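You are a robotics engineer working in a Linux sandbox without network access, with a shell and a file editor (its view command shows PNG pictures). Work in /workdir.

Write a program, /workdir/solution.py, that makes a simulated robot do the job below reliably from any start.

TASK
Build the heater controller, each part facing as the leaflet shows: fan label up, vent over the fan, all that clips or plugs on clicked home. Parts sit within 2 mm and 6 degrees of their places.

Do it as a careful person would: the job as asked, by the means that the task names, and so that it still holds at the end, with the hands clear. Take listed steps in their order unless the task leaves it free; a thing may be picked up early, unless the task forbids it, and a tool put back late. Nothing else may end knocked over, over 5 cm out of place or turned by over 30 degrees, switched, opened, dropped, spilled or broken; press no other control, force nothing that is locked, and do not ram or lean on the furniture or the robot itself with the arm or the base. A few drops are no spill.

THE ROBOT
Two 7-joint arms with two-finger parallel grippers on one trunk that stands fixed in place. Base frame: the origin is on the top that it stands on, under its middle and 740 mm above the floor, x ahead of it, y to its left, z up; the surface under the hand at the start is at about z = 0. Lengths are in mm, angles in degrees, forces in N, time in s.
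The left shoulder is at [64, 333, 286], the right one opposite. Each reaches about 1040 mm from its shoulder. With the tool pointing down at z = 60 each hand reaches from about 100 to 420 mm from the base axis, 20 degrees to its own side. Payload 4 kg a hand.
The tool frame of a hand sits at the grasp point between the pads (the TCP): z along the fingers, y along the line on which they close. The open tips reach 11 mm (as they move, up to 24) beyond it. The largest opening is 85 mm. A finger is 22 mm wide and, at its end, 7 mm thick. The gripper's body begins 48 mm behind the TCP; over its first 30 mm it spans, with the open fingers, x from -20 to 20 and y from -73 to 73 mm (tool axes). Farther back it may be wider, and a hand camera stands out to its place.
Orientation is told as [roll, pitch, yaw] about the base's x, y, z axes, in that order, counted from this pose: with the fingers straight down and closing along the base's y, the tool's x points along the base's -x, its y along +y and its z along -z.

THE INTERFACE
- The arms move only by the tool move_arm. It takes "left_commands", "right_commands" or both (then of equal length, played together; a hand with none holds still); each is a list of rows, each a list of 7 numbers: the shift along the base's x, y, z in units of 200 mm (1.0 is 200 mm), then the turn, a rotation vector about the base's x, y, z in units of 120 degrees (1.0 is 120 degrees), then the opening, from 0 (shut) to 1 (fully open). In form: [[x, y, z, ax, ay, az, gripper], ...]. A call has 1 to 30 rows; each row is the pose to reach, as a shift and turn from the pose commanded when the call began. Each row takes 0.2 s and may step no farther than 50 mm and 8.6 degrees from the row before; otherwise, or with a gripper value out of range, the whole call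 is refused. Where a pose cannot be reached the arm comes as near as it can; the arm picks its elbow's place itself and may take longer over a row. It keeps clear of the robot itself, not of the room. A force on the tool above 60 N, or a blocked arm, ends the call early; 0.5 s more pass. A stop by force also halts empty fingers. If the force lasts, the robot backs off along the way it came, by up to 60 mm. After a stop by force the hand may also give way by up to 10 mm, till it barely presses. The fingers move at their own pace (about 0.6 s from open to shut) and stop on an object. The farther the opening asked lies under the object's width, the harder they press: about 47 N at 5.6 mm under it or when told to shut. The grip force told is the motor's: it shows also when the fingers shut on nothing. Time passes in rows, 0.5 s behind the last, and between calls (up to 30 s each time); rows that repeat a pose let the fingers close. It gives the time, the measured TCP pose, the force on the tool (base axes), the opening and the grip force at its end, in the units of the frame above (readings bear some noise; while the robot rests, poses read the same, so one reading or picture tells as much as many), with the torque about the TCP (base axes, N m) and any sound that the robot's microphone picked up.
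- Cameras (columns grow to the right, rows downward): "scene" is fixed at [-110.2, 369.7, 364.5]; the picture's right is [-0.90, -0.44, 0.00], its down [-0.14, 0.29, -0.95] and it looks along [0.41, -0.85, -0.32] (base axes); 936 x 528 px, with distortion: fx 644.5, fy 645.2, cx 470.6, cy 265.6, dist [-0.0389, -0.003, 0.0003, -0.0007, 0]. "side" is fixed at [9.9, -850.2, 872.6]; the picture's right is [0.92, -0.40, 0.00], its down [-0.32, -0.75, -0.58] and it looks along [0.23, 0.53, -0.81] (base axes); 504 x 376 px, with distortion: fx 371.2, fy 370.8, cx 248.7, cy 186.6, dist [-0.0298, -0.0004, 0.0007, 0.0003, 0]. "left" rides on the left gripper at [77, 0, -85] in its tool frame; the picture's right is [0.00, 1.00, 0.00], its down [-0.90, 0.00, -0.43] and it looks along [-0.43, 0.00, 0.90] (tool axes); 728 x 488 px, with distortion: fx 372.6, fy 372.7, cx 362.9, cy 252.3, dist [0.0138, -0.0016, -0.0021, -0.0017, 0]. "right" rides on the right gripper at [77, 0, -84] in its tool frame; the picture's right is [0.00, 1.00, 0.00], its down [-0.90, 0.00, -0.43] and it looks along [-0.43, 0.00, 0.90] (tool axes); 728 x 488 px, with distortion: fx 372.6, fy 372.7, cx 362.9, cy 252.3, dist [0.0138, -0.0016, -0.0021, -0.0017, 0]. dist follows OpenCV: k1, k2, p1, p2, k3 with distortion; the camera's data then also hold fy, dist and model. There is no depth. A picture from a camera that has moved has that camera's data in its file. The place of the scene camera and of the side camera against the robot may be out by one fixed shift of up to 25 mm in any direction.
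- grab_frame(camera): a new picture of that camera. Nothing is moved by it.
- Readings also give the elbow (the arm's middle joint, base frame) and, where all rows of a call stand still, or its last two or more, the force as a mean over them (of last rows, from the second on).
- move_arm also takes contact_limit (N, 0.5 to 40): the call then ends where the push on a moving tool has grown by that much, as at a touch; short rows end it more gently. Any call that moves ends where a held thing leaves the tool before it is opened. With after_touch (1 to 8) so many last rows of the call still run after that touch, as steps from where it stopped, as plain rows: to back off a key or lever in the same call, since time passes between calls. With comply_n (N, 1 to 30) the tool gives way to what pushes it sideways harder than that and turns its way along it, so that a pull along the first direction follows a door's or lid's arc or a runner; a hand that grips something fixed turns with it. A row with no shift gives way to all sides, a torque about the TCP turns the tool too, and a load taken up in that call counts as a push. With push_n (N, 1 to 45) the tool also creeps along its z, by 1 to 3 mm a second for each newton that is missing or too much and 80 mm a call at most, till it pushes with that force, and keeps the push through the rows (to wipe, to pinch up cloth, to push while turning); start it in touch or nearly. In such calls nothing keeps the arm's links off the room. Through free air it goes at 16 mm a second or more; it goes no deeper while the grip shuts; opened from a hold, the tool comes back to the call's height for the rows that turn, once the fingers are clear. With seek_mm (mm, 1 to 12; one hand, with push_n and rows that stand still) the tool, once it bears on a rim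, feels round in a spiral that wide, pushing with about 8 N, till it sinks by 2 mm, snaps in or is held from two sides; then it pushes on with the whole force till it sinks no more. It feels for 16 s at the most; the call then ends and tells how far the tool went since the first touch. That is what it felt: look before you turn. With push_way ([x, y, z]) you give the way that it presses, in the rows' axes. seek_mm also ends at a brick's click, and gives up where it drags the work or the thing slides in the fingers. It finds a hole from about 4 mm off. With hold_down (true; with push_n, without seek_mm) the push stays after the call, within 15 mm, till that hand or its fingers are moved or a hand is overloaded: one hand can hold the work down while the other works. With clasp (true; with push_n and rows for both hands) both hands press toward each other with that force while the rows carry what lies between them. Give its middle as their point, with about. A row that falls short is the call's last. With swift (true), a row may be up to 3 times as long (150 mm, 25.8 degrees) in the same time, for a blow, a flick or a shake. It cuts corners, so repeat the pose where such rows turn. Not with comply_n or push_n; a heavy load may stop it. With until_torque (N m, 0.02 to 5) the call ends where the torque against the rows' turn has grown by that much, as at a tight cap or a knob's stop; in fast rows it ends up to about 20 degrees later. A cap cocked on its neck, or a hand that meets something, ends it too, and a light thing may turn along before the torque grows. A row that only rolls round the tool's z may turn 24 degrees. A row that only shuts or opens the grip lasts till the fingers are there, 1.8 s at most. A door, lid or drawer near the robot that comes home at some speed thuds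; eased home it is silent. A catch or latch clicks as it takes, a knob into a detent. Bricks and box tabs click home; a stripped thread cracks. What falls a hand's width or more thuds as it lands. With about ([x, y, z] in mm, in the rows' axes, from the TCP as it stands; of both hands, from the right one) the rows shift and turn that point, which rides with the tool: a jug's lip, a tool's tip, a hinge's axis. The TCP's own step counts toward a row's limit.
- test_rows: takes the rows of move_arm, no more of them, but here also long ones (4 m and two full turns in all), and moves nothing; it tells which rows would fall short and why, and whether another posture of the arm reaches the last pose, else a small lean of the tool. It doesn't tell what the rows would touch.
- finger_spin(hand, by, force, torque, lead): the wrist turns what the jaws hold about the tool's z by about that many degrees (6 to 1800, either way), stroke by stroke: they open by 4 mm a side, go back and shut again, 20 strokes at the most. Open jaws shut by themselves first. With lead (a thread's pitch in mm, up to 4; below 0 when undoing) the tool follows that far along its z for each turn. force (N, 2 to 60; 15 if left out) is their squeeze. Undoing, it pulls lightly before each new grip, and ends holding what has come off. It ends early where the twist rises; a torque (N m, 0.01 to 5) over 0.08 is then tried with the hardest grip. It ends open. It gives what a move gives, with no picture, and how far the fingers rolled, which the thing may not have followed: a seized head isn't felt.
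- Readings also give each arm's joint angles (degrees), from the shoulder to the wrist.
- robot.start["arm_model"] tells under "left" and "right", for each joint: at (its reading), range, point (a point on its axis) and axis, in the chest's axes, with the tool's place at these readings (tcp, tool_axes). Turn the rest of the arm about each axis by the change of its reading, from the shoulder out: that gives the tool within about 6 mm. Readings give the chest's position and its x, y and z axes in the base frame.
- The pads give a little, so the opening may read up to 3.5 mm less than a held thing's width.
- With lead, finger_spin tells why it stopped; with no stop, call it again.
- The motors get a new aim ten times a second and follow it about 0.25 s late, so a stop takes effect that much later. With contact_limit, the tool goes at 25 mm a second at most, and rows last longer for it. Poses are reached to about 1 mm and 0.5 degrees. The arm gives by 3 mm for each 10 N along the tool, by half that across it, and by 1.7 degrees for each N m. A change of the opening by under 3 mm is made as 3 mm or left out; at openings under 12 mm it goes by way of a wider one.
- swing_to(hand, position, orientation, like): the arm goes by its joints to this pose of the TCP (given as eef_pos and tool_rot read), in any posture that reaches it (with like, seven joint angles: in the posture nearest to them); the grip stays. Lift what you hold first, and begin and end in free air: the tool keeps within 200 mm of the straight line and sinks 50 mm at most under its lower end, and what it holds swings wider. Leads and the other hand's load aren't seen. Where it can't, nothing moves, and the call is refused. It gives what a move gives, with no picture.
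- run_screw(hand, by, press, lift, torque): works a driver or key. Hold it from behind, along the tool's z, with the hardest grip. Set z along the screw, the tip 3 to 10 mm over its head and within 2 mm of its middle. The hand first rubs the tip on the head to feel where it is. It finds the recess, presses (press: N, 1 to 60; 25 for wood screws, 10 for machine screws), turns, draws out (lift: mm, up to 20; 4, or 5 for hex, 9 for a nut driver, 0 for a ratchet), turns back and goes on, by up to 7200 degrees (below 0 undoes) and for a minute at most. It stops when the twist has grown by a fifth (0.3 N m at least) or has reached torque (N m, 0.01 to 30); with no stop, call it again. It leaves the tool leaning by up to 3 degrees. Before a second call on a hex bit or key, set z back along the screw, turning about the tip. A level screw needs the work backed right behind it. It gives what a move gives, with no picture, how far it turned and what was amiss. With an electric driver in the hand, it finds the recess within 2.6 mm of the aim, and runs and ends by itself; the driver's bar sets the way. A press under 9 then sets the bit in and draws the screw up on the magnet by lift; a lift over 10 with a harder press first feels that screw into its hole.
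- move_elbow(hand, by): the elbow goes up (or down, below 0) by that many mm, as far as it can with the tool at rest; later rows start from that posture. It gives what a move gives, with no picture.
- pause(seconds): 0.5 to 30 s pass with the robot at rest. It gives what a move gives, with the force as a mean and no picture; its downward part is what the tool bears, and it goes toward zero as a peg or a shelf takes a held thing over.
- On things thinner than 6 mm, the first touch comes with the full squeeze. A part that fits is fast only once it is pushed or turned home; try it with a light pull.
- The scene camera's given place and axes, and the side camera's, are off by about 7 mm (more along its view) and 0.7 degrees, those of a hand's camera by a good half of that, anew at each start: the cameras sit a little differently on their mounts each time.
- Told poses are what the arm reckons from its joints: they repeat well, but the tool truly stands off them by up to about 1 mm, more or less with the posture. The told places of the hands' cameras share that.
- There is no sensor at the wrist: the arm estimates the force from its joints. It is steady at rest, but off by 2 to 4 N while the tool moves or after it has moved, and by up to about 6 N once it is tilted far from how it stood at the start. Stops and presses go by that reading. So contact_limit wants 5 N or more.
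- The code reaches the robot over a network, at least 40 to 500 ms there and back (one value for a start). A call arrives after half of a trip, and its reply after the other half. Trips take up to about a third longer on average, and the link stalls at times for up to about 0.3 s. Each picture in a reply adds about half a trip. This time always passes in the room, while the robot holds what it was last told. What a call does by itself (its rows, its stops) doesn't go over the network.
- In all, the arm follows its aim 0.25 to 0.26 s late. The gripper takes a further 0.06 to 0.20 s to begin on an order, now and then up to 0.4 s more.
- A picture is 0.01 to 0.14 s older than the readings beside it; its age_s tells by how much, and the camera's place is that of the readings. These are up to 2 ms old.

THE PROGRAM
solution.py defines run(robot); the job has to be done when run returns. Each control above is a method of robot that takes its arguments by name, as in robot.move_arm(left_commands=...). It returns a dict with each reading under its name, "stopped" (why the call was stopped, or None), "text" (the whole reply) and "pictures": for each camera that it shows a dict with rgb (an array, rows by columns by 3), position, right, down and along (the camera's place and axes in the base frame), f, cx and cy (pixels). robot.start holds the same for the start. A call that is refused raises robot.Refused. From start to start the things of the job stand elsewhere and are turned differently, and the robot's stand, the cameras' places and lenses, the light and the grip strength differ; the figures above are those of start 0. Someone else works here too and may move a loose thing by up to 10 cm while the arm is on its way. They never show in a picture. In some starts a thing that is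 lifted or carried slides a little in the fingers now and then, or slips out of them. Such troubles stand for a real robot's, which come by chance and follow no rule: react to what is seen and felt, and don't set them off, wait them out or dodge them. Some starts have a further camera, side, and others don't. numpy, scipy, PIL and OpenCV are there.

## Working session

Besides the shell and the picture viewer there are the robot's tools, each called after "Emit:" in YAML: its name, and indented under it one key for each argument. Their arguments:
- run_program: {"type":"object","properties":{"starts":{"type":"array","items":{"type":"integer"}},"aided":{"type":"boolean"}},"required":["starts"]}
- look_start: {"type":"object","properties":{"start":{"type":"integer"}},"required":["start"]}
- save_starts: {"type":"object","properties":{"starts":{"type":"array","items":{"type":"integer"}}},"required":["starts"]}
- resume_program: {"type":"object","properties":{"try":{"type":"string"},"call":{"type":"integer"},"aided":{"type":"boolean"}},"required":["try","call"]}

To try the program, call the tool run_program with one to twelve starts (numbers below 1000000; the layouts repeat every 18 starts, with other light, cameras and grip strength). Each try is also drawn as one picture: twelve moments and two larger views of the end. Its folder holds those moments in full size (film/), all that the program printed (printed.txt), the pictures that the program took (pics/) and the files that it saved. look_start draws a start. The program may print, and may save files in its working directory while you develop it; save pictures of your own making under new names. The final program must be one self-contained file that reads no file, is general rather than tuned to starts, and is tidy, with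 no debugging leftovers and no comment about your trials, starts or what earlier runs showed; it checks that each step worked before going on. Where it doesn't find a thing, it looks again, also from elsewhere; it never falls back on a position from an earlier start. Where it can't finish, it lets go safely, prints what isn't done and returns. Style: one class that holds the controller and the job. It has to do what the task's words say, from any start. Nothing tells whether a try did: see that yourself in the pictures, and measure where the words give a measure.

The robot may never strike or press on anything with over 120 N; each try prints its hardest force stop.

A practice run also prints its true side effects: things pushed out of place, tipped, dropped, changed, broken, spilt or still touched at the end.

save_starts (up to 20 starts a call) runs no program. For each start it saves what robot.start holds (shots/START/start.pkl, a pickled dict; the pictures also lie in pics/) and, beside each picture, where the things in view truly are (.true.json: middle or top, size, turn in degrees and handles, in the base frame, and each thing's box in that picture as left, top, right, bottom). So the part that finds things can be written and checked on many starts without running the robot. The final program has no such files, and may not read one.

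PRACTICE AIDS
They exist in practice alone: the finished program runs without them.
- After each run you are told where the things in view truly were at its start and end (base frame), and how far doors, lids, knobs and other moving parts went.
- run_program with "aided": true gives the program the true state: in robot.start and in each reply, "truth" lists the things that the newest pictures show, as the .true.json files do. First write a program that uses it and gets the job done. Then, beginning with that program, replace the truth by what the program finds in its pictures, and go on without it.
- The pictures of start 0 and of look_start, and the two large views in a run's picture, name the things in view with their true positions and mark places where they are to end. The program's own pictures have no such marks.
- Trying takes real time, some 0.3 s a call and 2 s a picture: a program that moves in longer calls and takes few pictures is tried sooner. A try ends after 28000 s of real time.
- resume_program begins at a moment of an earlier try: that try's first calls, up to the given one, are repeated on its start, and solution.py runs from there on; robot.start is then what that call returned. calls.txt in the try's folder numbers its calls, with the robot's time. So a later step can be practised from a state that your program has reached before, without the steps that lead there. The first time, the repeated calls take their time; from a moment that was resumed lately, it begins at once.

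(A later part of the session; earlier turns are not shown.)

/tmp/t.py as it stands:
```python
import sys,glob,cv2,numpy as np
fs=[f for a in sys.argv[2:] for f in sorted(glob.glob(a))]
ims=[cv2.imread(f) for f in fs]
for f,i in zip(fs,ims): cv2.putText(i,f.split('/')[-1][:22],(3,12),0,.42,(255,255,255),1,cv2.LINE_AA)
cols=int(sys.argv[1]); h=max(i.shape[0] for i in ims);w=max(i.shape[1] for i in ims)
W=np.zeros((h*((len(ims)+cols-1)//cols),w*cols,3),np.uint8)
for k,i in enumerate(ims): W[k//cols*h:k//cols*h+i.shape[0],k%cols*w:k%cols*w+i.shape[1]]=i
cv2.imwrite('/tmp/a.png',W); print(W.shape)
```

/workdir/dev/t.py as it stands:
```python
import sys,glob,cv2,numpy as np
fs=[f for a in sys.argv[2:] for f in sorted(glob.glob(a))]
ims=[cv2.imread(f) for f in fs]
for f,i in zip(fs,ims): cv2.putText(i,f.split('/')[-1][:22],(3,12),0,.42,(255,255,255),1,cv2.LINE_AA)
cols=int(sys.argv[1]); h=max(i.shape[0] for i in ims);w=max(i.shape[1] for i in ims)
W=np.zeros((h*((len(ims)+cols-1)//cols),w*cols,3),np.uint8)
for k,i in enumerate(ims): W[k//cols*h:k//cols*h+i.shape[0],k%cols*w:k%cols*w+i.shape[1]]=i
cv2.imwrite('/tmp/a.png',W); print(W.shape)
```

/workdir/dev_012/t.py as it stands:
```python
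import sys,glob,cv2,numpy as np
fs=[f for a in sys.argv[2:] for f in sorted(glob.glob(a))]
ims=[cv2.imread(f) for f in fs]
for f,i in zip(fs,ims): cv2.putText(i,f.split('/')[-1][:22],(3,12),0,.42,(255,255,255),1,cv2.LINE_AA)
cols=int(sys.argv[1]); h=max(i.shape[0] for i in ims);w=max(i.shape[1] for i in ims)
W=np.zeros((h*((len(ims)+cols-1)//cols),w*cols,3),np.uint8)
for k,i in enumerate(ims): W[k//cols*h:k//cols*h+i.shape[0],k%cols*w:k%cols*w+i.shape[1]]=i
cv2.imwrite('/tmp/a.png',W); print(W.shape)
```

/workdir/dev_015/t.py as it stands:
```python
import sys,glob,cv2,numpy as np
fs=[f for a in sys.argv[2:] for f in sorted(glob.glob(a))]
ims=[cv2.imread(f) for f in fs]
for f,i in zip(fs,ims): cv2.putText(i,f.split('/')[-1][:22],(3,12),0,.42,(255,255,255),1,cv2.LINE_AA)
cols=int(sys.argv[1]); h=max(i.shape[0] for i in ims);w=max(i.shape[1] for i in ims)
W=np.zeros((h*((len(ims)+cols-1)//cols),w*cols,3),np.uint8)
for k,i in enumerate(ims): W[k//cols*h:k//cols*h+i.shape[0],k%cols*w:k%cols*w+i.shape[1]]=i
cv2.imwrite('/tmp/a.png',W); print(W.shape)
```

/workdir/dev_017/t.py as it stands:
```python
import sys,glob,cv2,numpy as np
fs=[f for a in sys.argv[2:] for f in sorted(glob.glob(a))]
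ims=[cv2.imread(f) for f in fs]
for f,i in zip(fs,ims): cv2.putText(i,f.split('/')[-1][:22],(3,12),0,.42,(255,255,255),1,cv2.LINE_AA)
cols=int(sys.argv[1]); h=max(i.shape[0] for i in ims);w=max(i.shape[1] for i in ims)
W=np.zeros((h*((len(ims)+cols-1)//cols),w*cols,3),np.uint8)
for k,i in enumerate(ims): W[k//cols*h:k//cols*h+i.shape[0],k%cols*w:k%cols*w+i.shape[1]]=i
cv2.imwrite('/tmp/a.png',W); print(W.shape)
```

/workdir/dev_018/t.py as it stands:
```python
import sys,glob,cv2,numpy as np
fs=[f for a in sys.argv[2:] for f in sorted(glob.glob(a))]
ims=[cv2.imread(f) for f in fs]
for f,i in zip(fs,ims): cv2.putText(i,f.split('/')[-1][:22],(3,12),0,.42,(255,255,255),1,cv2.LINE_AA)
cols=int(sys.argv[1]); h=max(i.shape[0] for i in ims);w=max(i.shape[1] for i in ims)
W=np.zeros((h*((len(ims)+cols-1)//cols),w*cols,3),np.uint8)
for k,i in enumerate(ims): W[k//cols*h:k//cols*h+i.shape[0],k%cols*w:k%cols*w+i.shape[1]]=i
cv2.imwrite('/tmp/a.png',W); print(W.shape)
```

Emit:
run_program:
  starts: [396,397,398,399,400,401,402,403,404,407,410,413]

```text
start 396: the program ran to its end; ended at 1072 s after 901 calls; force stops 0; side effects: none; picture: runs/035_start396/film.png
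truly, at the start (base frame, mm): controller base middle [325.0, -390.0, 13.0], turned -90.0 degrees; controller board middle [357.0, -176.0, 17.0], turned -94.0 degrees; cooling fan middle [287.0, -604.0, 10.0], turned 165.0 degrees; power module middle [398.0, -587.0, 11.0], turned 98.0 degrees; humidity sensor middle [200.0, -419.0, 12.0], turned 145.0 degrees; board spacer middle [180.0, -357.0, 5.0], turned -125.0 degrees; board spacer middle [241.0, -295.0, 5.0], turned 35.0 degrees; board spacer middle [442.0, -153.0, 5.0], turned 76.0 degrees; board spacer middle [237.0, -369.0, 5.0], turned -38.0 degrees; board clip middle [105.0, -433.0, 6.0], turned 68.0 degrees; board clip middle [174.0, -30.0, 6.0], turned 100.0 degrees; board clip middle [231.0, -215.0, 6.0], turned -161.0 degrees; board clip middle [448.0, -340.0, 6.0], turned -82.0 degrees; relay middle [190.0, -317.0, 8.0], turned 30.0 degrees; relay middle [410.0, -396.0, 8.0], turned -135.0 degrees; radio module middle [425.0, -93.0, 9.0], turned 17.0 degrees
truly, at the end (base frame, mm): controller base middle [325.0, -390.0, 13.0], turned -90.0 degrees; controller board middle [324.0, -362.0, 19.0], turned -90.0 degrees; cooling fan middle [352.0, -449.0, 15.0], turned -180.0 degrees; power module middle [295.0, -438.0, 16.0], turned -90.0 degrees; humidity sensor middle [296.0, -465.0, 17.0], turned 90.0 degrees; board spacer middle [346.0, -407.0, 10.0], turned -80.0 degrees; board spacer middle [303.0, -317.0, 10.0], turned -42.0 degrees; board spacer middle [346.0, -317.0, 10.0], turned 67.0 degrees; board spacer middle [304.0, -407.0, 10.0], turned -38.0 degrees; board clip middle [304.0, -407.0, 23.0], turned 128.0 degrees; board clip middle [346.0, -317.0, 23.0], turned 40.0 degrees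; board clip middle [304.0, -317.0, 23.0], turned -162.0 degrees; board clip middle [346.0, -407.0, 23.0], turned -99.0 degrees; relay middle [324.0, -353.0, 28.0], turned -89.0 degrees; relay middle [324.0, -333.0, 28.0], turned -90.0 degrees; radio module middle [324.0, -374.0, 25.0], turned -90.0 degrees

start 397: the program ran to its end; ended at 1243 s after 844 calls; force stops 0; side effects: none; picture: runs/035_start397/film.png
truly, at the start (base frame, mm): controller base middle [268.0, -426.0, 13.0], turned -148.0 degrees; controller board middle [353.0, -237.0, 17.0], turned -88.0 degrees; cooling fan middle [132.0, -600.0, 10.0], turned 119.0 degrees; power module middle [119.0, -703.0, 11.0], turned 101.0 degrees; humidity sensor middle [149.0, -789.0, 12.0], turned -120.0 degrees; board spacer middle [377.0, -116.0, 5.0], turned 52.0 degrees; board spacer middle [167.0, -96.0, 5.0], turned -11.0 degrees; board spacer middle [409.0, -72.0, 5.0], turned 123.0 degrees; board spacer middle [259.0, -170.0, 5.0], turned 91.0 degrees; board clip middle [242.0, -220.0, 6.0], turned -142.0 degrees; board clip middle [422.0, -145.0, 6.0], turned -74.0 degrees; board clip middle [347.0, -68.0, 6.0], turned -115.0 degrees; board clip middle [479.0, -124.0, 6.0], turned -149.0 degrees; relay middle [192.0, -244.0, 8.0], turned 119.0 degrees; relay middle [617.0, -140.0, 8.0], turned 83.0 degrees; radio module middle [246.0, -262.0, 9.0], turned -99.0 degrees
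truly, at the end (base frame, mm): controller base middle [271.0, -424.0, 13.0], turned -149.0 degrees; controller board middle [294.0, -409.0, 19.0], turned -149.0 degrees; cooling fan middle [234.0, -476.0, 15.0], turned 122.0 degrees; power module middle [214.0, -423.0, 16.0], turned -148.0 degrees; humidity sensor middle [191.0, -437.0, 17.0], turned -149.0 degrees; board spacer middle [344.0, -403.0, 10.0], turned 8.0 degrees; board spacer middle [267.0, -450.0, 10.0], turned -99.0 degrees; board spacer middle [322.0, -367.0, 10.0], turned 70.0 degrees; board spacer middle [245.0, -414.0, 10.0], turned 34.0 degrees; board clip middle [245.0, -415.0, 23.0], turned 159.0 degrees; board clip middle [322.0, -368.0, 23.0], turned -118.0 degrees; board clip middle [344.0, -403.0, 23.0], turned -174.0 degrees; board clip middle [267.0, -450.0, 23.0], turned 137.0 degrees; relay middle [319.0, -394.0, 28.0], turned -148.0 degrees; relay middle [302.0, -404.0, 28.0], turned -148.0 degrees; radio module middle [284.0, -415.0, 25.0], turned -148.0 degrees

start 398: the program ran to its end; ended at 1361 s after 1204 calls; force stops 0; side effects: none; picture: runs/035_start398/film.png
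truly, at the start (base frame, mm): controller base middle [207.0, 114.0, 13.0], turned -139.0 degrees; controller board middle [400.0, 256.0, 17.0], turned -145.0 degrees; cooling fan middle [152.0, 352.0, 10.0], turned -52.0 degrees; power module middle [-8.0, -88.0, 11.0], turned 170.0 degrees; humidity sensor middle [33.0, 109.0, 12.0], turned 141.0 degrees; board spacer middle [235.0, 329.0, 5.0], turned -17.0 degrees; board spacer middle [99.0, 273.0, 5.0], turned 47.0 degrees; board spacer middle [610.0, 258.0, 5.0], turned -169.0 degrees; board spacer middle [540.0, 165.0, 5.0], turned 115.0 degrees; board clip middle [351.0, 321.0, 6.0], turned -56.0 degrees; board clip middle [95.0, 47.0, 6.0], turned 17.0 degrees; board clip middle [461.0, 215.0, 6.0], turned 69.0 degrees; board clip middle [255.0, 248.0, 6.0], turned -138.0 degrees; relay middle [456.0, 447.0, 8.0], turned 141.0 degrees; relay middle [296.0, 416.0, 8.0], turned 70.0 degrees; radio module middle [619.0, 130.0, 9.0], turned 64.0 degrees
truly, at the end (base frame, mm): controller base middle [207.0, 116.0, 13.0], turned -140.0 degrees; controller board middle [229.0, 134.0, 19.0], turned -140.0 degrees; cooling fan middle [179.0, 58.0, 15.0], turned -50.0 degrees; power module middle [152.0, 109.0, 16.0], turned -140.0 degrees; humidity sensor middle [130.0, 90.0, 17.0], turned -140.0 degrees; board spacer middle [276.0, 147.0, 10.0], turned -36.0 degrees; board spacer middle [180.0, 120.0, 10.0], turned 122.0 degrees; board clip middle [208.0, 89.0, 23.0], turned -121.0 degrees; board clip middle [276.0, 147.0, 23.0], turned 80.0 degrees; board clip middle [249.0, 179.0, 23.0], turned -143.0 degrees; relay middle [251.0, 153.0, 28.0], turned -139.0 degrees; relay middle [235.0, 140.0, 28.0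], turned -139.0 degrees; radio module middle [219.0, 126.0, 25.0], turned -140.0 degrees; controller hood middle [207.0, 116.0, 32.0], turned -140.0 degrees; display module middle [207.0, 116.0, 57.0], turned -139.0 degrees; red control knob middle [140.0, 98.0, 56.0], turned 144.0 degrees

start 399: the program ran to its end; ended at 1274 s after 968 calls; force stops 0; side effects: none; picture: runs/035_start399/film.png
truly, at the start (base frame, mm): controller base middle [179.0, 121.0, 13.0], turned 61.0 degrees; controller board middle [433.0, 204.0, 17.0], turned -94.0 degrees; cooling fan middle [357.0, 65.0, 10.0], turned -6.0 degrees; power module middle [116.0, -32.0, 11.0], turned 95.0 degrees; humidity sensor middle [175.0, -85.0, 12.0], turned 167.0 degrees; board spacer middle [248.0, 258.0, 5.0], turned 135.0 degrees; board spacer middle [213.0, 482.0, 5.0], turned 81.0 degrees; board spacer middle [469.0, 344.0, 5.0], turned -28.0 degrees; board spacer middle [313.0, 200.0, 5.0], turned -43.0 degrees; board clip middle [461.0, 400.0, 6.0], turned -39.0 degrees; board clip middle [218.0, -22.0, 6.0], turned -73.0 degrees; board clip middle [493.0, 89.0, 6.0], turned 113.0 degrees; board clip middle [404.0, 372.0, 6.0], turned -87.0 degrees; relay middle [218.0, 360.0, 8.0], turned -115.0 degrees; relay middle [440.0, -42.0, 8.0], turned 70.0 degrees; radio module middle [280.0, 305.0, 9.0], turned -164.0 degrees
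truly, at the end (base frame, mm): controller base middle [179.0, 120.0, 13.0], turned 61.0 degrees; controller board middle [165.0, 95.0, 19.0], turned 61.0 degrees; cooling fan middle [184.0, 184.0, 15.0], turned 61.0 degrees; power module middle [228.0, 147.0, 16.0], turned 61.0 degrees; humidity sensor middle [241.0, 171.0, 17.0], turned -119.0 degrees; board spacer middle [162.0, 46.0, 10.0], turned 135.0 degrees; board spacer middle [169.0, 145.0, 10.0], turned -38.0 degrees; board spacer middle [205.0, 124.0, 10.0], turned -92.0 degrees; board spacer middle [125.0, 66.0, 10.0], turned -66.0 degrees; board clip middle [206.0, 124.0, 23.0], turned -102.0 degrees; board clip middle [169.0, 144.0, 23.0], turned 55.0 degrees; board clip middle [126.0, 65.0, 23.0], turned -161.0 degrees; relay middle [152.0, 69.0, 28.0], turned 61.0 degrees; relay middle [161.0, 87.0, 28.0], turned 61.0 degrees; radio module middle [171.0, 105.0, 25.0], turned 61.0 degrees; terminal plug middle [180.0, 122.0, 26.0], turned 61.0 degrees

start 400: the program ran to its end; ended at 1438 s after 1006 calls; force stops 0; side effects: none; picture: runs/035_start400/film.png
truly, at the start (base frame, mm): controller base middle [325.0, -290.0, 13.0], turned -90.0 degrees; controller board middle [409.0, -102.0, 17.0], turned -96.0 degrees; cooling fan middle [102.0, -437.0, 10.0], turned -139.0 degrees; power module middle [205.0, -382.0, 11.0], turned -151.0 degrees; humidity sensor middle [158.0, -604.0, 12.0], turned 48.0 degrees; board spacer middle [272.0, -148.0, 5.0], turned -145.0 degrees; board spacer middle [392.0, -10.0, 5.0], turned 122.0 degrees; board spacer middle [10.0, -82.0, 5.0], turned 51.0 degrees; board spacer middle [429.0, -19.0, 5.0], turned 151.0 degrees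; board clip middle [353.0, 13.0, 6.0], turned -111.0 degrees; board clip middle [126.0, -218.0, 6.0], turned 142.0 degrees; board clip middle [514.0, -4.0, 6.0], turned -70.0 degrees; board clip middle [550.0, 21.0, 6.0], turned -87.0 degrees; relay middle [216.0, -93.0, 8.0], turned -134.0 degrees; relay middle [180.0, -297.0, 8.0], turned 100.0 degrees; radio module middle [473.0, -107.0, 9.0], turned 8.0 degrees
truly, at the end (base frame, mm): controller base middle [328.0, -289.0, 13.0], turned -93.0 degrees; controller board middle [329.0, -262.0, 19.0], turned -93.0 degrees; cooling fan middle [351.0, -350.0, 15.0], turned -3.0 degrees; power module middle [296.0, -335.0, 16.0], turned -93.0 degrees; humidity sensor middle [294.0, -363.0, 17.0], turned 87.0 degrees; relay middle [330.0, -253.0, 28.0], turned -93.0 degrees; radio module middle [329.0, -274.0, 25.0], turned -93.0 degrees; controller hood middle [328.0, -289.0, 32.0], turned -93.0 degrees; display module middle [328.0, -289.0, 57.0], turned -93.0 degrees; red control knob middle [301.0, -226.0, 56.0], turned 108.0 degrees; red control knob middle [295.0, -350.0, 56.0], turned 30.0 degrees; race disc middle [275.0, 730.0, 7.0], turned -90.0 degrees; ball cage middle [275.0, 865.0, 7.0], turned -80.0 degrees; desiccant pod middle [385.0, 875.0, 20.0], turned -90.0 degrees; ball holder middle [415.0, 750.0, 4.0], turned -90.0 degrees; turntable base middle [335.0, 530.0, 31.0], turned -90.0 degrees

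start 401: the program ran to its end; ended at 1284 s after 1047 calls; force stops 0; side effects: none; picture: runs/035_start401/film.png
truly, at the start (base frame, mm): controller base middle [353.0, -479.0, 13.0], turned -85.0 degrees; controller board middle [279.0, -267.0, 17.0], turned -92.0 degrees; cooling fan middle [136.0, -440.0, 10.0], turned 76.0 degrees; power module middle [204.0, -483.0, 11.0], turned 112.0 degrees; humidity sensor middle [120.0, -712.0, 12.0], turned 67.0 degrees; board spacer middle [341.0, -76.0, 5.0], turned 69.0 degrees; board spacer middle [336.0, -159.0, 5.0], turned -44.0 degrees; board spacer middle [448.0, -227.0, 5.0], turned 107.0 degrees; board spacer middle [484.0, -483.0, 5.0], turned 92.0 degrees; board clip middle [228.0, -536.0, 6.0], turned 13.0 degrees; board clip middle [170.0, -186.0, 6.0], turned -87.0 degrees; board clip middle [377.0, -276.0, 6.0], turned -74.0 degrees; board clip middle [171.0, -294.0, 6.0], turned 174.0 degrees; relay middle [188.0, -544.0, 8.0], turned 25.0 degrees; relay middle [409.0, -606.0, 8.0], turned -159.0 degrees; radio module middle [386.0, -329.0, 9.0], turned 176.0 degrees
truly, at the end (base frame, mm): controller base middle [355.0, -477.0, 13.0], turned -85.0 degrees; controller board middle [352.0, -448.0, 19.0], turned -85.0 degrees; cooling fan middle [386.0, -532.0, 15.0], turned 95.0 degrees; power module middle [329.0, -527.0, 16.0], turned -85.0 degrees; humidity sensor middle [332.0, -554.0, 17.0], turned 95.0 degrees; board spacer middle [369.0, -402.0, 10.0], turned -104.0 degrees; board spacer middle [327.0, -406.0, 10.0], turned 66.0 degrees; board spacer middle [336.0, -495.0, 10.0], turned 156.0 degrees; board clip middle [327.0, -406.0, 23.0], turned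 -12.0 degrees; board clip middle [377.0, -492.0, 23.0], turned -172.0 degrees; board clip middle [369.0, -402.0, 23.0], turned -99.0 degrees; board clip middle [335.0, -495.0, 23.0], turned 149.0 degrees; relay middle [350.0, -419.0, 28.0], turned -84.0 degrees; relay middle [352.0, -439.0, 28.0], turned -85.0 degrees; radio module middle [354.0, -460.0, 25.0], turned -84.0 degrees; terminal plug middle [355.0, -479.0, 27.0], turned -85.0 degrees

start 402: the program ran to its end; ended at 1052 s after 825 calls; force stops 0; side effects: none; picture: runs/035_start402/film.png
truly, at the start (base frame, mm): controller base middle [324.0, -412.0, 13.0], turned -90.0 degrees; controller board middle [372.0, -245.0, 17.0], turned -90.0 degrees; cooling fan middle [62.0, -675.0, 10.0], turned 83.0 degrees; power module middle [326.0, -580.0, 11.0], turned -113.0 degrees; humidity sensor middle [244.0, -541.0, 12.0], turned 68.0 degrees; board spacer middle [195.0, -452.0, 5.0], turned 63.0 degrees; board spacer middle [51.0, -428.0, 5.0], turned 8.0 degrees; board spacer middle [196.0, -276.0, 5.0], turned 131.0 degrees; board spacer middle [438.0, -144.0, 5.0], turned 31.0 degrees; board clip middle [228.0, -105.0, 6.0], turned -70.0 degrees; board clip middle [236.0, -497.0, 6.0], turned -157.0 degrees; board clip middle [282.0, -230.0, 6.0], turned -156.0 degrees; board clip middle [462.0, -338.0, 6.0], turned -22.0 degrees; relay middle [412.0, -519.0, 8.0], turned -38.0 degrees; relay middle [114.0, -403.0, 8.0], turned 45.0 degrees; radio module middle [237.0, -161.0, 9.0], turned 108.0 degrees
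truly, at the end (base frame, mm): controller base middle [325.0, -410.0, 13.0], turned -91.0 degrees; controller board middle [326.0, -382.0, 19.0], turned -91.0 degrees; cooling fan middle [350.0, -470.0, 15.0], turned 89.0 degrees; power module middle [294.0, -456.0, 16.0], turned -91.0 degrees; humidity sensor middle [294.0, -485.0, 17.0], turned 89.0 degrees; board spacer middle [305.0, -337.0, 10.0], turned 127.0 degrees; relay middle [326.0, -353.0, 28.0], turned -90.0 degrees; relay middle [326.0, -373.0, 28.0], turned -91.0 degrees; radio module middle [325.0, -394.0, 25.0], turned -91.0 degrees; terminal plug middle [325.0, -413.0, 26.0], turned -91.0 degrees; controller hood middle [325.0, -410.0, 32.0], turned -91.0 degrees; display module middle [325.0, -410.0, 57.0], turned -91.0 degrees; red control knob middle [296.0, -348.0, 56.0], turned -29.0 degrees; red control knob middle [294.0, -472.0, 56.0], turned 60.0 degrees; ball cage middle [275.0, 715.0, 7.0], turned -80.0 degrees; race disc middle [275.0, 580.0, 7.0], turned -90.0 degrees

start 403: the program ran to its end; ended at 1592 s after 1037 calls; force stops 0; side effects: none; picture: runs/035_start403/film.png
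truly, at the start (base frame, mm): controller base middle [275.0, 60.0, 13.0], turned -90.0 degrees; controller board middle [351.0, 276.0, 17.0], turned -77.0 degrees; cooling fan middle [151.0, 77.0, 10.0], turned -92.0 degrees; power module middle [110.0, -48.0, 11.0], turned -167.0 degrees; humidity sensor middle [110.0, -266.0, 12.0], turned 12.0 degrees; board spacer middle [456.0, 368.0, 5.0], turned 57.0 degrees; board spacer middle [276.0, 420.0, 5.0], turned 112.0 degrees; board spacer middle [203.0, 314.0, 5.0], turned 77.0 degrees; board spacer middle [307.0, 193.0, 5.0], turned 11.0 degrees; board clip middle [426.0, 137.0, 6.0], turned -143.0 degrees; board clip middle [297.0, -104.0, 6.0], turned 180.0 degrees; board clip middle [162.0, 137.0, 6.0], turned -139.0 degrees; board clip middle [379.0, 69.0, 6.0], turned -53.0 degrees; relay middle [199.0, 263.0, 8.0], turned 128.0 degrees; relay middle [204.0, 202.0, 8.0], turned -59.0 degrees; radio module middle [144.0, 260.0, 9.0], turned -139.0 degrees
truly, at the end (base frame, mm): controller base middle [277.0, 60.0, 13.0], turned -91.0 degrees; controller board middle [277.0, 88.0, 19.0], turned -91.0 degrees; cooling fan middle [302.0, 1.0, 15.0], turned -91.0 degrees; power module middle [246.0, 13.0, 16.0], turned -91.0 degrees; humidity sensor middle [245.0, -15.0, 17.0], turned 89.0 degrees; board spacer middle [298.0, 43.0, 10.0], turned -4.0 degrees; board spacer middle [255.0, 44.0, 10.0], turned 27.0 degrees; board spacer middle [257.0, 133.0, 10.0], turned 80.0 degrees; board spacer middle [299.0, 132.0, 10.0], turned 18.0 degrees; board clip middle [297.0, 43.0, 23.0], turned -41.0 degrees; board clip middle [299.0, 133.0, 23.0], turned -56.0 degrees; relay middle [278.0, 117.0, 28.0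], turned -90.0 degrees; relay middle [278.0, 97.0, 28.0], turned -91.0 degrees; radio module middle [277.0, 76.0, 25.0], turned -91.0 degrees; terminal plug middle [277.0, 58.0, 26.0], turned -91.0 degrees; controller hood middle [277.0, 60.0, 32.0], turned -91.0 degrees

start 404: the program ran to its end; ended at 1226 s after 1057 calls; force stops 0; side effects: none; picture: runs/035_start404/film.png
truly, at the start (base frame, mm): controller base middle [328.0, 135.0, 13.0], turned -134.0 degrees; controller board middle [477.0, 230.0, 17.0], turned -135.0 degrees; cooling fan middle [107.0, 86.0, 10.0], turned 98.0 degrees; power module middle [167.0, 142.0, 11.0], turned -151.0 degrees; humidity sensor middle [154.0, 208.0, 12.0], turned 147.0 degrees; board spacer middle [562.0, 334.0, 5.0], turned 11.0 degrees; board spacer middle [561.0, 404.0, 5.0], turned 75.0 degrees; board spacer middle [365.0, 390.0, 5.0], turned 68.0 degrees; board spacer middle [193.0, 301.0, 5.0], turned 88.0 degrees; board clip middle [499.0, 394.0, 6.0], turned 53.0 degrees; board clip middle [375.0, 355.0, 6.0], turned -146.0 degrees; board clip middle [492.0, 517.0, 6.0], turned 158.0 degrees; board clip middle [445.0, 342.0, 6.0], turned 158.0 degrees; relay middle [223.0, 392.0, 8.0], turned -132.0 degrees; relay middle [430.0, 276.0, 8.0], turned 143.0 degrees; radio module middle [197.0, 240.0, 9.0], turned -84.0 degrees
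truly, at the end (base frame, mm): controller base middle [331.0, 135.0, 13.0], turned -135.0 degrees; controller board middle [351.0, 155.0, 19.0], turned -135.0 degrees; cooling fan middle [308.0, 75.0, 15.0], turned 45.0 degrees; power module middle [277.0, 124.0, 16.0], turned -134.0 degrees; humidity sensor middle [257.0, 104.0, 17.0], turned -135.0 degrees; board spacer middle [398.0, 172.0, 10.0], turned 61.0 degrees; board clip middle [368.0, 202.0, 23.0], turned -174.0 degrees; board clip middle [398.0, 172.0, 23.0], turned 128.0 degrees; relay middle [371.0, 176.0, 28.0], turned -135.0 degrees; radio module middle [342.0, 147.0, 25.0], turned -135.0 degrees; terminal plug middle [330.0, 134.0, 28.0], turned 45.0 degrees; controller hood middle [331.0, 135.0, 32.0], turned -135.0 degrees; display module middle [331.0, 135.0, 57.0], turned -135.0 degrees; red control knob middle [354.0, 200.0, 56.0], turned 115.0 degrees; red control knob middle [266.0, 113.0, 56.0], turned 16.0 degrees; leaflet middle [481.0, -112.0, 133.0], turned -135.0 degrees

start 407: the program ran to its end; ended at 1053 s after 864 calls; force stops 0; side effects: none; picture: runs/035_start407/film.png
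truly, at the start (base frame, mm): controller base middle [325.0, -390.0, 13.0], turned -90.0 degrees; controller board middle [364.0, -179.0, 17.0], turned -67.0 degrees; cooling fan middle [72.0, -507.0, 10.0], turned -75.0 degrees; power module middle [227.0, -556.0, 11.0], turned -113.0 degrees; humidity sensor middle [305.0, -585.0, 12.0], turned -64.0 degrees; board spacer middle [458.0, -472.0, 5.0], turned -78.0 degrees; board spacer middle [348.0, -543.0, 5.0], turned 59.0 degrees; board spacer middle [212.0, -283.0, 5.0], turned 77.0 degrees; board spacer middle [484.0, -245.0, 5.0], turned -110.0 degrees; board clip middle [213.0, -112.0, 6.0], turned 122.0 degrees; board clip middle [204.0, -397.0, 6.0], turned 98.0 degrees; board clip middle [160.0, -418.0, 6.0], turned -94.0 degrees; board clip middle [521.0, -109.0, 6.0], turned 5.0 degrees; relay middle [256.0, -87.0, 8.0], turned 137.0 degrees; relay middle [242.0, -168.0, 8.0], turned -134.0 degrees; radio module middle [481.0, -411.0, 9.0], turned 120.0 degrees
truly, at the end (base frame, mm): controller base middle [325.0, -392.0, 13.0], turned -90.0 degrees; controller board middle [325.0, -364.0, 19.0], turned -90.0 degrees; cooling fan middle [351.0, -451.0, 15.0], turned -90.0 degrees; power module middle [295.0, -439.0, 16.0], turned -90.0 degrees; humidity sensor middle [294.0, -466.0, 17.0], turned -90.0 degrees; board spacer middle [346.0, -408.0, 10.0], turned -83.0 degrees; board spacer middle [346.0, -319.0, 10.0], turned 100.0 degrees; board spacer middle [305.0, -318.0, 10.0], turned 76.0 degrees; board spacer middle [304.0, -408.0, 10.0], turned 11.0 degrees; board clip middle [304.0, -319.0, 23.0], turned 62.0 degrees; board clip middle [346.0, -409.0, 23.0], turned 98.0 degrees;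 board clip middle [304.0, -409.0, 23.0], turned -19.0 degrees; board clip middle [346.0, -319.0, 23.0], turned -37.0 degrees; relay middle [325.0, -355.0, 28.0], turned -90.0 degrees; relay middle [325.0, -335.0, 28.0], turned -90.0 degrees; radio module middle [325.0, -376.0, 25.0], turned -91.0 degrees

start 410: the program ran to its end; ended at 1199 s after 940 calls; force stops 0; side effects: none; picture: runs/035_start410/film.png
truly, at the start (base frame, mm): controller base middle [333.0, -422.0, 13.0], turned -85.0 degrees; controller board middle [434.0, -245.0, 17.0], turned -102.0 degrees; cooling fan middle [72.0, -651.0, 10.0], turned -45.0 degrees; power module middle [52.0, -569.0, 11.0], turned -170.0 degrees; humidity sensor middle [235.0, -832.0, 12.0], turned 49.0 degrees; board spacer middle [175.0, -405.0, 5.0], turned -104.0 degrees; board spacer middle [191.0, -288.0, 5.0], turned -112.0 degrees; board spacer middle [152.0, -176.0, 5.0], turned -179.0 degrees; board spacer middle [460.0, -158.0, 5.0], turned -49.0 degrees; board clip middle [233.0, -258.0, 6.0], turned 86.0 degrees; board clip middle [127.0, -568.0, 6.0], turned 104.0 degrees; board clip middle [456.0, -340.0, 6.0], turned -157.0 degrees; board clip middle [265.0, -78.0, 6.0], turned 86.0 degrees; relay middle [295.0, -241.0, 8.0], turned -35.0 degrees; relay middle [359.0, -49.0, 8.0], turned -62.0 degrees; radio module middle [61.0, -224.0, 9.0], turned 53.0 degrees
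truly, at the end (base frame, mm): controller base middle [337.0, -421.0, 13.0], turned -86.0 degrees; controller board middle [335.0, -393.0, 19.0], turned -86.0 degrees; cooling fan middle [367.0, -478.0, 15.0], turned 5.0 degrees; power module middle [310.0, -471.0, 16.0], turned -86.0 degrees; humidity sensor middle [313.0, -499.0, 17.0], turned 94.0 degrees; board spacer middle [318.0, -440.0, 10.0], turned -130.0 degrees; board clip middle [317.0, -440.0, 23.0], turned 74.0 degrees; board clip middle [310.0, -350.0, 23.0], turned 168.0 degrees; board clip middle [359.0, -436.0, 23.0], turned -153.0 degrees; relay middle [333.0, -364.0, 28.0], turned -85.0 degrees; relay middle [335.0, -384.0, 28.0], turned -85.0 degrees; terminal plug middle [338.0, -423.0, 26.0], turned -86.0 degrees; controller hood middle [337.0, -421.0, 32.0], turned -86.0 degrees; display module middle [337.0, -421.0, 57.0], turned -86.0 degrees; red control knob middle [302.0, -362.0, 56.0], turned 129.0 degrees; red control knob middle [312.0, -485.0, 56.0], turned 54.0 degrees

start 413: the program ran to its end; ended at 1551 s after 1131 calls; force stops 0; side effects: none; picture: runs/035_start413/film.png
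truly, at the start (base frame, mm): controller base middle [308.0, 131.0, 13.0], turned -135.0 degrees; controller board middle [461.0, 224.0, 17.0], turned -142.0 degrees; cooling fan middle [97.0, 90.0, 10.0], turned -70.0 degrees; power module middle [106.0, -7.0, 11.0], turned 49.0 degrees; humidity sensor middle [142.0, 271.0, 12.0], turned 37.0 degrees; board spacer middle [596.0, 391.0, 5.0], turned -14.0 degrees; board spacer middle [440.0, 300.0, 5.0], turned -83.0 degrees; board spacer middle [385.0, 322.0, 5.0], turned -141.0 degrees; board spacer middle [486.0, 474.0, 5.0], turned -21.0 degrees; board clip middle [417.0, 357.0, 6.0], turned -97.0 degrees; board clip middle [345.0, 7.0, 6.0], turned 67.0 degrees; board clip middle [175.0, 129.0, 6.0], turned 17.0 degrees; board clip middle [631.0, 162.0, 6.0], turned 114.0 degrees; relay middle [633.0, 241.0, 8.0], turned 26.0 degrees; relay middle [454.0, 79.0, 8.0], turned -55.0 degrees; radio module middle [310.0, 335.0, 9.0], turned 80.0 degrees
truly, at the end (base frame, mm): controller base middle [310.0, 130.0, 13.0], turned -135.0 degrees; controller board middle [330.0, 150.0, 19.0], turned -135.0 degrees; cooling fan middle [287.0, 71.0, 15.0], turned -135.0 degrees; power module middle [256.0, 118.0, 16.0], turned -135.0 degrees; humidity sensor middle [236.0, 99.0, 17.0], turned 45.0 degrees; board spacer middle [347.0, 197.0, 10.0], turned -44.0 degrees; board spacer middle [313.0, 103.0, 10.0], turned -114.0 degrees; board spacer middle [284.0, 133.0, 10.0], turned -171.0 degrees; board spacer middle [377.0, 167.0, 10.0], turned -66.0 degrees; board clip middle [377.0, 167.0, 23.0], turned -127.0 degrees; board clip middle [347.0, 197.0, 23.0], turned 66.0 degrees; board clip middle [313.0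, 103.0, 23.0], turned 2.0 degrees; board clip middle [284.0, 133.0, 23.0], turned -104.0 degrees; relay middle [351.0, 171.0, 28.0], turned -135.0 degrees; relay middle [337.0, 156.0, 29.0], turned -135.0 degrees; radio module middle [321.0, 142.0, 25.0], turned -135.0 degrees
```

```bash
cd /workdir; cat dev/sum.py | head -30; python3 dev/sum.py 035 900; grep -H -E "PLAN.* (relay|power) " runs/035*/log.txt | awk '{split($1,a,"_"); printf "%s %s %s %s %s %s %s\n", substr(a[2],6,3),$4,$5,$8,$9,$10,$11}' | awk '{if($1!=p)printf "\n%s: ",$1; p=$1; printf "%s/%s/%s%s ",substr($2,1,3),substr($4,6),substr($5,1,1),$7}'
```

```text
import sys,glob,re
for d in sorted(glob.glob(f'/workdir/runs/{sys.argv[1]}_*'),key=lambda d:int(re.findall(r'\d+',d)[-1])):
    out=[]; 
    for l in open(d+'/log.txt'):
        if l.startswith('=='): out.append(' '+l[3:6])
        elif 'PLAN' in l and 'stage' in l: out.append('>')
        elif l.startswith('  push'): out.append('!' if 'snap' in l or 'click' in l else '.')
        elif 'TROUBLE' in l and ('injected' in l or 'left the tool' in l): pass
        elif 'TROUBLE' in l: out.append('[T:'+l.strip()[8:].replace('the ','').replace('it ','')[:46]+']')
        elif 'left the tool' in l: out.append('[DROP]')
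        elif 'NOTICED' in l: out.append('[N:'+' '.join(l.split()[0:1]+l.split()[2:4])+']')
        elif 'INSPECT' in l: out.append('[I:'+' '.join(l.split()[0:1]+l.split()[2:4])+']')
        elif 'UNTWIST' in l: out.append('U')
        elif 'SHORT' in l: out.append('[short]')
        elif l.startswith('   elbow WALL'): out.append('[W%s]'%l.split()[2] if int(l.split()[2])<125 else '')
        elif l.startswith('PRINT'): out.append('[P:'+l[6:50].strip()+']')
        elif l.startswith('   elbow'): pass
        elif l.startswith('END') or 'Error' in l and not l.startswith(' '): out.append(' '+l.strip()[:90])
    s=''.join(out); s=re.sub(r'v\d+ ','',s); out=[re.sub(r'(.{12,}?)\1{2,}',lambda m:m.group(1)+'{x%d}'%(len(m.group(0))//len(m.group(1))),s[:6000])]
    print(d.split('_')[-1],''.join(out)[:int(sys.argv[2]) if len(sys.argv)>2 else 900])
start396  spa. spa. spa. spa. boa. cli! cli! cli! cli! rel>.>.! rel>.>..! rad.! plu>.! fan. sen. pow. hoo.! dis! kno! kno! END t 1071.7 real 2435 calls 901
start397  spa. spa. spa. spa. boa. cli! cli! cli! cli! rel>..! rel>.>.! rad! plu>.! fan. sen. pow. hoo.! dis.! kno! kno! END t 1242.5 real 2878 calls 844
start398  spa. spa. spa. spa>.[N:spacer 0.53][I:spacer 0.68]. boa. cli! cli! cli! cli! rel>..! rel>.! rad! plu>.>.! fan>.. sen. pow>[N:power 0.54][I:power 0.64]>>.. hoo.! dis! kno! kno! END t 1360.6 real 3262 calls 1204
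start399  spa. spa. spa. spa. boa. cli! cli! cli! cli[T:fingers did not close on it][N:clip 0.80][I:clip 0.69]! rel>.! rel>.>.! rad! plu>.U[N:plug 0.60][I:plug 0.50]! fan.[T:has slid in fingers].[I:fan 0.67]. sen.. pow. hoo! dis! kno! kno! END t 1274.3 real 3063 calls 968
start400  spa. spa. spa. spa. boa. cli...! cli! cli! cli! rel>..! rel>.! rad.! plu>.>.! fan[short]U. sen. pow. hoo! dis.! kno.! kno! END t 1438.0 real 3723 calls 1006
start401  spa[DROP][N:spacer 0.52][I:spacer 0.67]. spa. spa. spa. boa. cli.! cli! cli! cli! rel>.! rel>.>..! radU! plu>.[N:plug 0.34][I:plug 0.55]! fan. sen. pow. hoo[DROP][N:hood 0.50][I:hood 0.60]>.! dis! kno[N:knob 0.73][I:knob 0.66]! kno>.>.[I:knob 0.76]! END t 1283.9 real 2823 calls 1047
start402  spa. spa. spa. spa. boa. cli! cli! cli! cli! rel>.! rel>..! rad! plu>.! fan. sen. pow. hoo.! dis! kno! kno! END t 1052.0 real 2796 calls 825
start403  spa. spa. spa. spa. boa. cli! cli! cli! cli! rel>.[N:relay 0.57][I:relay 0.60].! rel>.>.! radU>.! plu>.>.U! fan. sen>... pow[N:power 0.56][I:power 0.72]. hoo fan hoo.! dis! kno! kno! END t 1592.3 real 3462 calls 1037
start404  spa. spa. spa. spa. boa. cli.! cli! cli! cli! rel>.! rel>..! rad! plu>..! fan[T:has slid in fingers].[I:fan 0.67]. sen. pow[T:has slid in fingers].[I:power 0.75]. hoo.! dis! kno! kno! END t 1225.5 real 3004 calls 1057
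start407  spa. spa. spa. spa. boa. cli! cli! cli.! cli! rel>.! rel>.! rad.! plu>.! fan[T:has slid in fingers].[I:fan 0.56]. sen. pow. hoo.! dis! kno! kno! END t 1052.5 real 2771 calls 864
start410  spa. spa. spa. spa. boa. cli! cli! cli! cli! rel>.! rel>.>..! rad>..! plu>.! fan. sen.. pow. hoo.! dis.! kno! kno! END t 1199.1 real 3019 calls 940
start413  spa. spa. spa. spa. boa. cli! cli! cli! cli[N:clip 0.60][I:clip 0.67]! rel>..! rel>..! radU! plu>.U[DROP][N:plug 0.69][I:plug 0.59]>.>.[DROP][N:plug 0.68][I:plug 0.60].! fan. sen... pow>.. hoo.! dis! kno! kno.! END t 1551.3 real 3338 calls 1131

396: rel/10.6/s0 rel/7.2/s90 rel/0.1/d0 rel/11.6/s0 rel/8.0/s90 rel/1.9/d0 pow/1.5/d0 
397: rel/7.5/s90 rel/0.5/d0 rel/11.9/s0 rel/8.2/s90 rel/2.6/d0 pow/4.9/d0 
398: rel/7.5/s90 rel/0.8/d0 rel/8.7/s-90 rel/2.8/d0 pow/6.0/s0 pow/5.5/s0 pow/5.5/s0 pow/0.7/d0 
399: rel/7.1/s90 rel/0.5/d0 rel/11.0/s0 rel/7.9/s90 rel/1.3/d0 pow/4.9/d0 
400: rel/7.2/s90 rel/0.2/d0 rel/9.8/s-90 rel/1.7/d0 pow/6.1/d0 pow/3.9/d0 
401: rel/7.2/s90 rel/0.6/d0 rel/11.1/s0 rel/8.0/s90 rel/1.4/d0 pow/2.7/d0 
402: rel/8.4/s-90 rel/0.7/d0 rel/10.1/s-90 rel/1.6/d0 pow/0.8/d0 pow/0.3/d0 
403: rel/7.5/s-90 rel/0.3/d0 rel/0.4/d0 rel/0.3/d0 rel/11.0/s0 rel/8.4/s90 rel/1.5/d0 pow/3.6/d0 pow/2.8/d0 
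404: rel/7.1/s90 rel/0.2/d0 rel/7.9/s90 rel/2.6/d0 pow/0.7/d0 pow/0.3/d0 pow/0.1/d0 
407: rel/7.1/s90 rel/0.1/d0 rel/8.0/s90 rel/1.8/d0 pow/1.4/d0 pow/0.9/d0 
410: rel/7.8/s90 rel/0.8/d0 rel/11.1/s0 rel/8.0/s90 rel/1.7/d0 pow/3.0/d0 pow/2.7/d0 
413: rel/7.3/s90 rel/0.6/d0 rel/8.7/s90 rel/1.3/d0 pow/6.3/s0 pow/1.5/d0 
```

```bash
cd /workdir && for r in 025 028 030 035; do echo $r "relay stage0: $(grep -h -E 'PLAN.* relay .*stage roll 0' runs/${r}_*/log.txt | wc -l)" "fan slid: $(grep -h -B1 'slid in' runs/${r}_*/log.txt | grep -c 'held fan')"; done; grep -H -B4 'slid in' runs/035*/log.txt | grep -E "held|PLAN|refit" | cut -c1-200; grep -h 'held fan' runs/030*/log.txt runs/035*/log.txt | awk '{printf "%s/%s ",$4,$5}'; grep -n -A14 "^def rolls" dev/p_hand.py; grep -A12 -E "PLAN.* relay .*stage roll 0" runs/035_start396/log.txt | cut -c1-170
```

```text
025 relay stage0: 7 fan slid: 0
028 relay stage0: 4 fan slid: 0
030 relay stage0: 6 fan slid: 0
035 relay stage0: 7 fan slid: 3
runs/035_start399/log.txt-  v71 held fan slide=0.1 q=0.63 gap 40.0
runs/035_start399/log.txt-  v71 refit assembly s=0.67 d [0.11 0.25 0.28] -0.1 z -0.17
runs/035_start399/log.txt-  v72 held fan slide=3.9 q=0.33 gap 40.0
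runs/035_start404/log.txt- PLAN #605 fan right dir=0 tilt=0 cost=0.1 direct spin 90 [109.  86.  32.] -> [309.  75.  38.]
runs/035_start404/log.txt-  v59 refit fan s=0.67 d [-1.51  1.09  0.  ] 0.5 z 0.0
runs/035_start404/log.txt-  v60 held fan slide=4.4 q=0.38 gap 40.0
runs/035_start404/log.txt- PLAN #747 power right dir=90 tilt=0 cost=0.3 direct spin 0 [168. 143.  33.] -> [277. 123.  39.]
runs/035_start404/log.txt-  v72 refit power s=0.75 d [ 0.  -0.4  0. ] -1.1 z 0.0
runs/035_start404/log.txt-  v73 held power slide=1.7 q=0.39 gap 34.0
runs/035_start407/log.txt- PLAN #579 fan right dir=180 tilt=-18 cost=3.4 direct spin 90 [  75. -515.   33.] -> [ 352. -457.   39.]
runs/035_start407/log.txt-  v58 refit fan s=0.68 d [-1.6  -0.18  0.  ] 0.84 z 0.0
runs/035_start407/log.txt-  v59 held fan slide=1.8 q=0.34 gap 40.0
slide=0.0/q=0.56 slide=-0.1/q=0.63 slide=-0.0/q=0.53 slide=-0.3/q=0.61 slide=-0.6/q=0.49 slide=-0.1/q=0.65 slide=0.1/q=0.71 slide=0.0/q=0.64 slide=0.3/q=0.69 slide=-0.2/q=0.50 slide=-0.2/q=0.63 slide=0.3/q=0.65 slide=0.1/q=0.57 slide=-0.2/q=0.68 slide=0.1/q=0.63 slide=3.9/q=0.33 slide=0.3/q=0.68 slide=-0.1/q=0.50 slide=-0.1/q=0.76 slide=0.2/q=0.66 slide=-0.8/q=0.58 slide=4.4/q=0.38 slide=-0.1/q=0.69 slide=1.8/q=0.34 slide=-0.2/q=0.58 slide=0.1/q=0.54 slide=0.6/q=0.52 243:def rolls(take, T):
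244-    """By how much the hand may roll a part before setting it down, and which of the part's axes is up then."""
245-    for roll in (0, 90, -90):
246-        up = (stance((0, 0, 0), 0, take.tilt + roll) @ inverse(take.P) @ T)[2, :3].round()
247-        if -46 < take.tilt + roll < 58 and (roll == 0 or up[2] > T[2, 2] + 0.5):
248-            yield roll, up
249-
250-
251-def touching_down(P, held):
252-    """A tool pose, raised or lowered till the held part or a finger is at the bench."""
253-    low = min(lowest(held.kind.solids, P @ held.T), apply(P, grasp_points(held.width))[:, 2].min() - 1.2)
254-    return shift(z=-low) @ P
255-
256-
257-# ---------------------------------------------------------------- the lie of the land
 PLAN #352 relay right dir=270 tilt=6 cost=10.6 stage roll 0 [ 412. -393.   28.] -> [281. -85.  28.]
   elbow right t=448.8 [1.4, 28.1, 11.6, 120.2, -2.8, 34.4, -116.3]
  v40 refit relay s=0.73 d [-0.38  0.06  0.  ] -0.3 z 8.0
  v41 staged relay slide=-0.4 q=0.56 gap 18.7
  push 5.4:-0 3.1:0 0.2:-0 0.1:5 0.1:10 | left [0.13 0.43 0.77] [-1.  1. -0.] 
 PLAN #376 relay right dir=90 tilt=-45 cost=7.2 stage roll 90 [271. -76.  26.] -> [ 293. -104.   29.]
   elbow right t=476.6 [59.0, 39.2, -8.3, 109.6, 23.8, 58.0, 15.2]
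  v42 refit relay s=0.59 d [-0.82  1.86  0.  ] 0.96 z 8.0
   elbow right t=493.1 [-0.3, 43.3, -8.6, 126.2, -53.1, 45.2, 162.5]
  v43 staged relay slide=0.5 q=0.45 gap 19.3
  push 5.2:0 2.7:-0 1.7:3 1.7:9 | left [0.15 0.39 1.8 ] [0. 1. 1.] 
 PLAN #401 relay right dir=0 tilt=0 cost=0.1 direct spin 0 [284. -87.  37.] -> [ 325. -333.   54.]
   elbow right t=509.8 [61.9, 25.6, 19.3, 126.4, -16.0, 30.4, -0.2]
--
 PLAN #438 relay left dir=270 tilt=0 cost=11.6 stage roll 0 [ 188. -318.   28.] -> [283. -89.  28.]
  v47 refit relay s=0.63 d [0.13 0.19 0.  ] -1.64 z 8.0
  v48 staged relay slide=-0.8 q=0.41 gap 18.7
  push 4.9:-0 2.6:-0 0.2:-1 -0.0:3 -0.0:8 | left [ 0.75 -1.92  0.19] [0. 0. 0.] 
 PLAN #465 relay left dir=90 tilt=-39 cost=8.0 stage roll 90 [ 276. -104.   27.] -> [294. -71.  28.]
   elbow left t=589.3 [61.0, 61.5, -17.3, 59.9, 20.7, 91.9, 4.8]
  v49 refit relay s=0.61 d [-0.19 -1.52  0.  ] -0.77 z 8.0
   elbow left t=608.9 [18.4, 50.3, -14.4, 115.1, -70.1, 43.1, 156.8]
  v50 staged relay slide=0.4 q=0.60 gap 18.7
  push 4.5:1 2.4:1 1.7:4 1.6:8 | left [-0.18  0.38  1.66] [ 2. -1.  2.] 
   elbow left t=627.1 [-76.5, 24.6, 19.9, 90.8, -8.7, 66.0, 98.2]
 PLAN #496 relay right dir=270 tilt=0 cost=1.9 direct spin 0 [284. -87.  37.] -> [ 324. -353.   55.]
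  v51 refit relay s=0.69 d [ 0.35 -0.92  0.  ] 0.17 z 0.0
```

```bash
cd /workdir && python3 dev/t.py 4 runs/035_start399/o071_held.png runs/035_start399/o072_held.png runs/035_start404/o060_held.png runs/035_start404/o073_held.png runs/035_start407/o059_held.png runs/035_start396/o0*_held.png >/dev/null; python3 dev/t.py 3 runs/035_start399/o071_held.png runs/035_start399/o072_held.png runs/035_start404/o060_held.png runs/035_start404/o073_held.png runs/035_start407/o059_held.png; grep -A8 'v71 held fan' runs/035_start399/log.txt | cut -c1-200
```

```text
(830, 1260, 3)
  v71 held fan slide=0.1 q=0.63 gap 40.0
  v71 refit assembly s=0.67 d [0.11 0.25 0.28] -0.1 z -0.17
  push [ 0.04 -0.65] 7.6:3(-4,2) 5.6:2 4.5:5(-4,1) 4.4:9 4.4:12 | left [-0.26  0.85  4.27] [-4. -1.  4.] 
  v72 held fan slide=3.9 q=0.33 gap 40.0
  TROUBLE it has slid in the fingers
  v73 staged fan slide=3.9 q=0.34 gap 40.0
  push 4.3:-2 4.3:2 4.2:7 | left [0.38 0.41 4.3 ] [ 2.  0. -2.] 
   elbow right t=924.5 [51.2, 34.0, -12.4, 102.0, 9.8, 45.2, 131.5]
  v76 INSPECT fan 0.67 views 3 [314.  69.   0.] up [ 0. -0.  1.] was [-0.  0.  1.]
```

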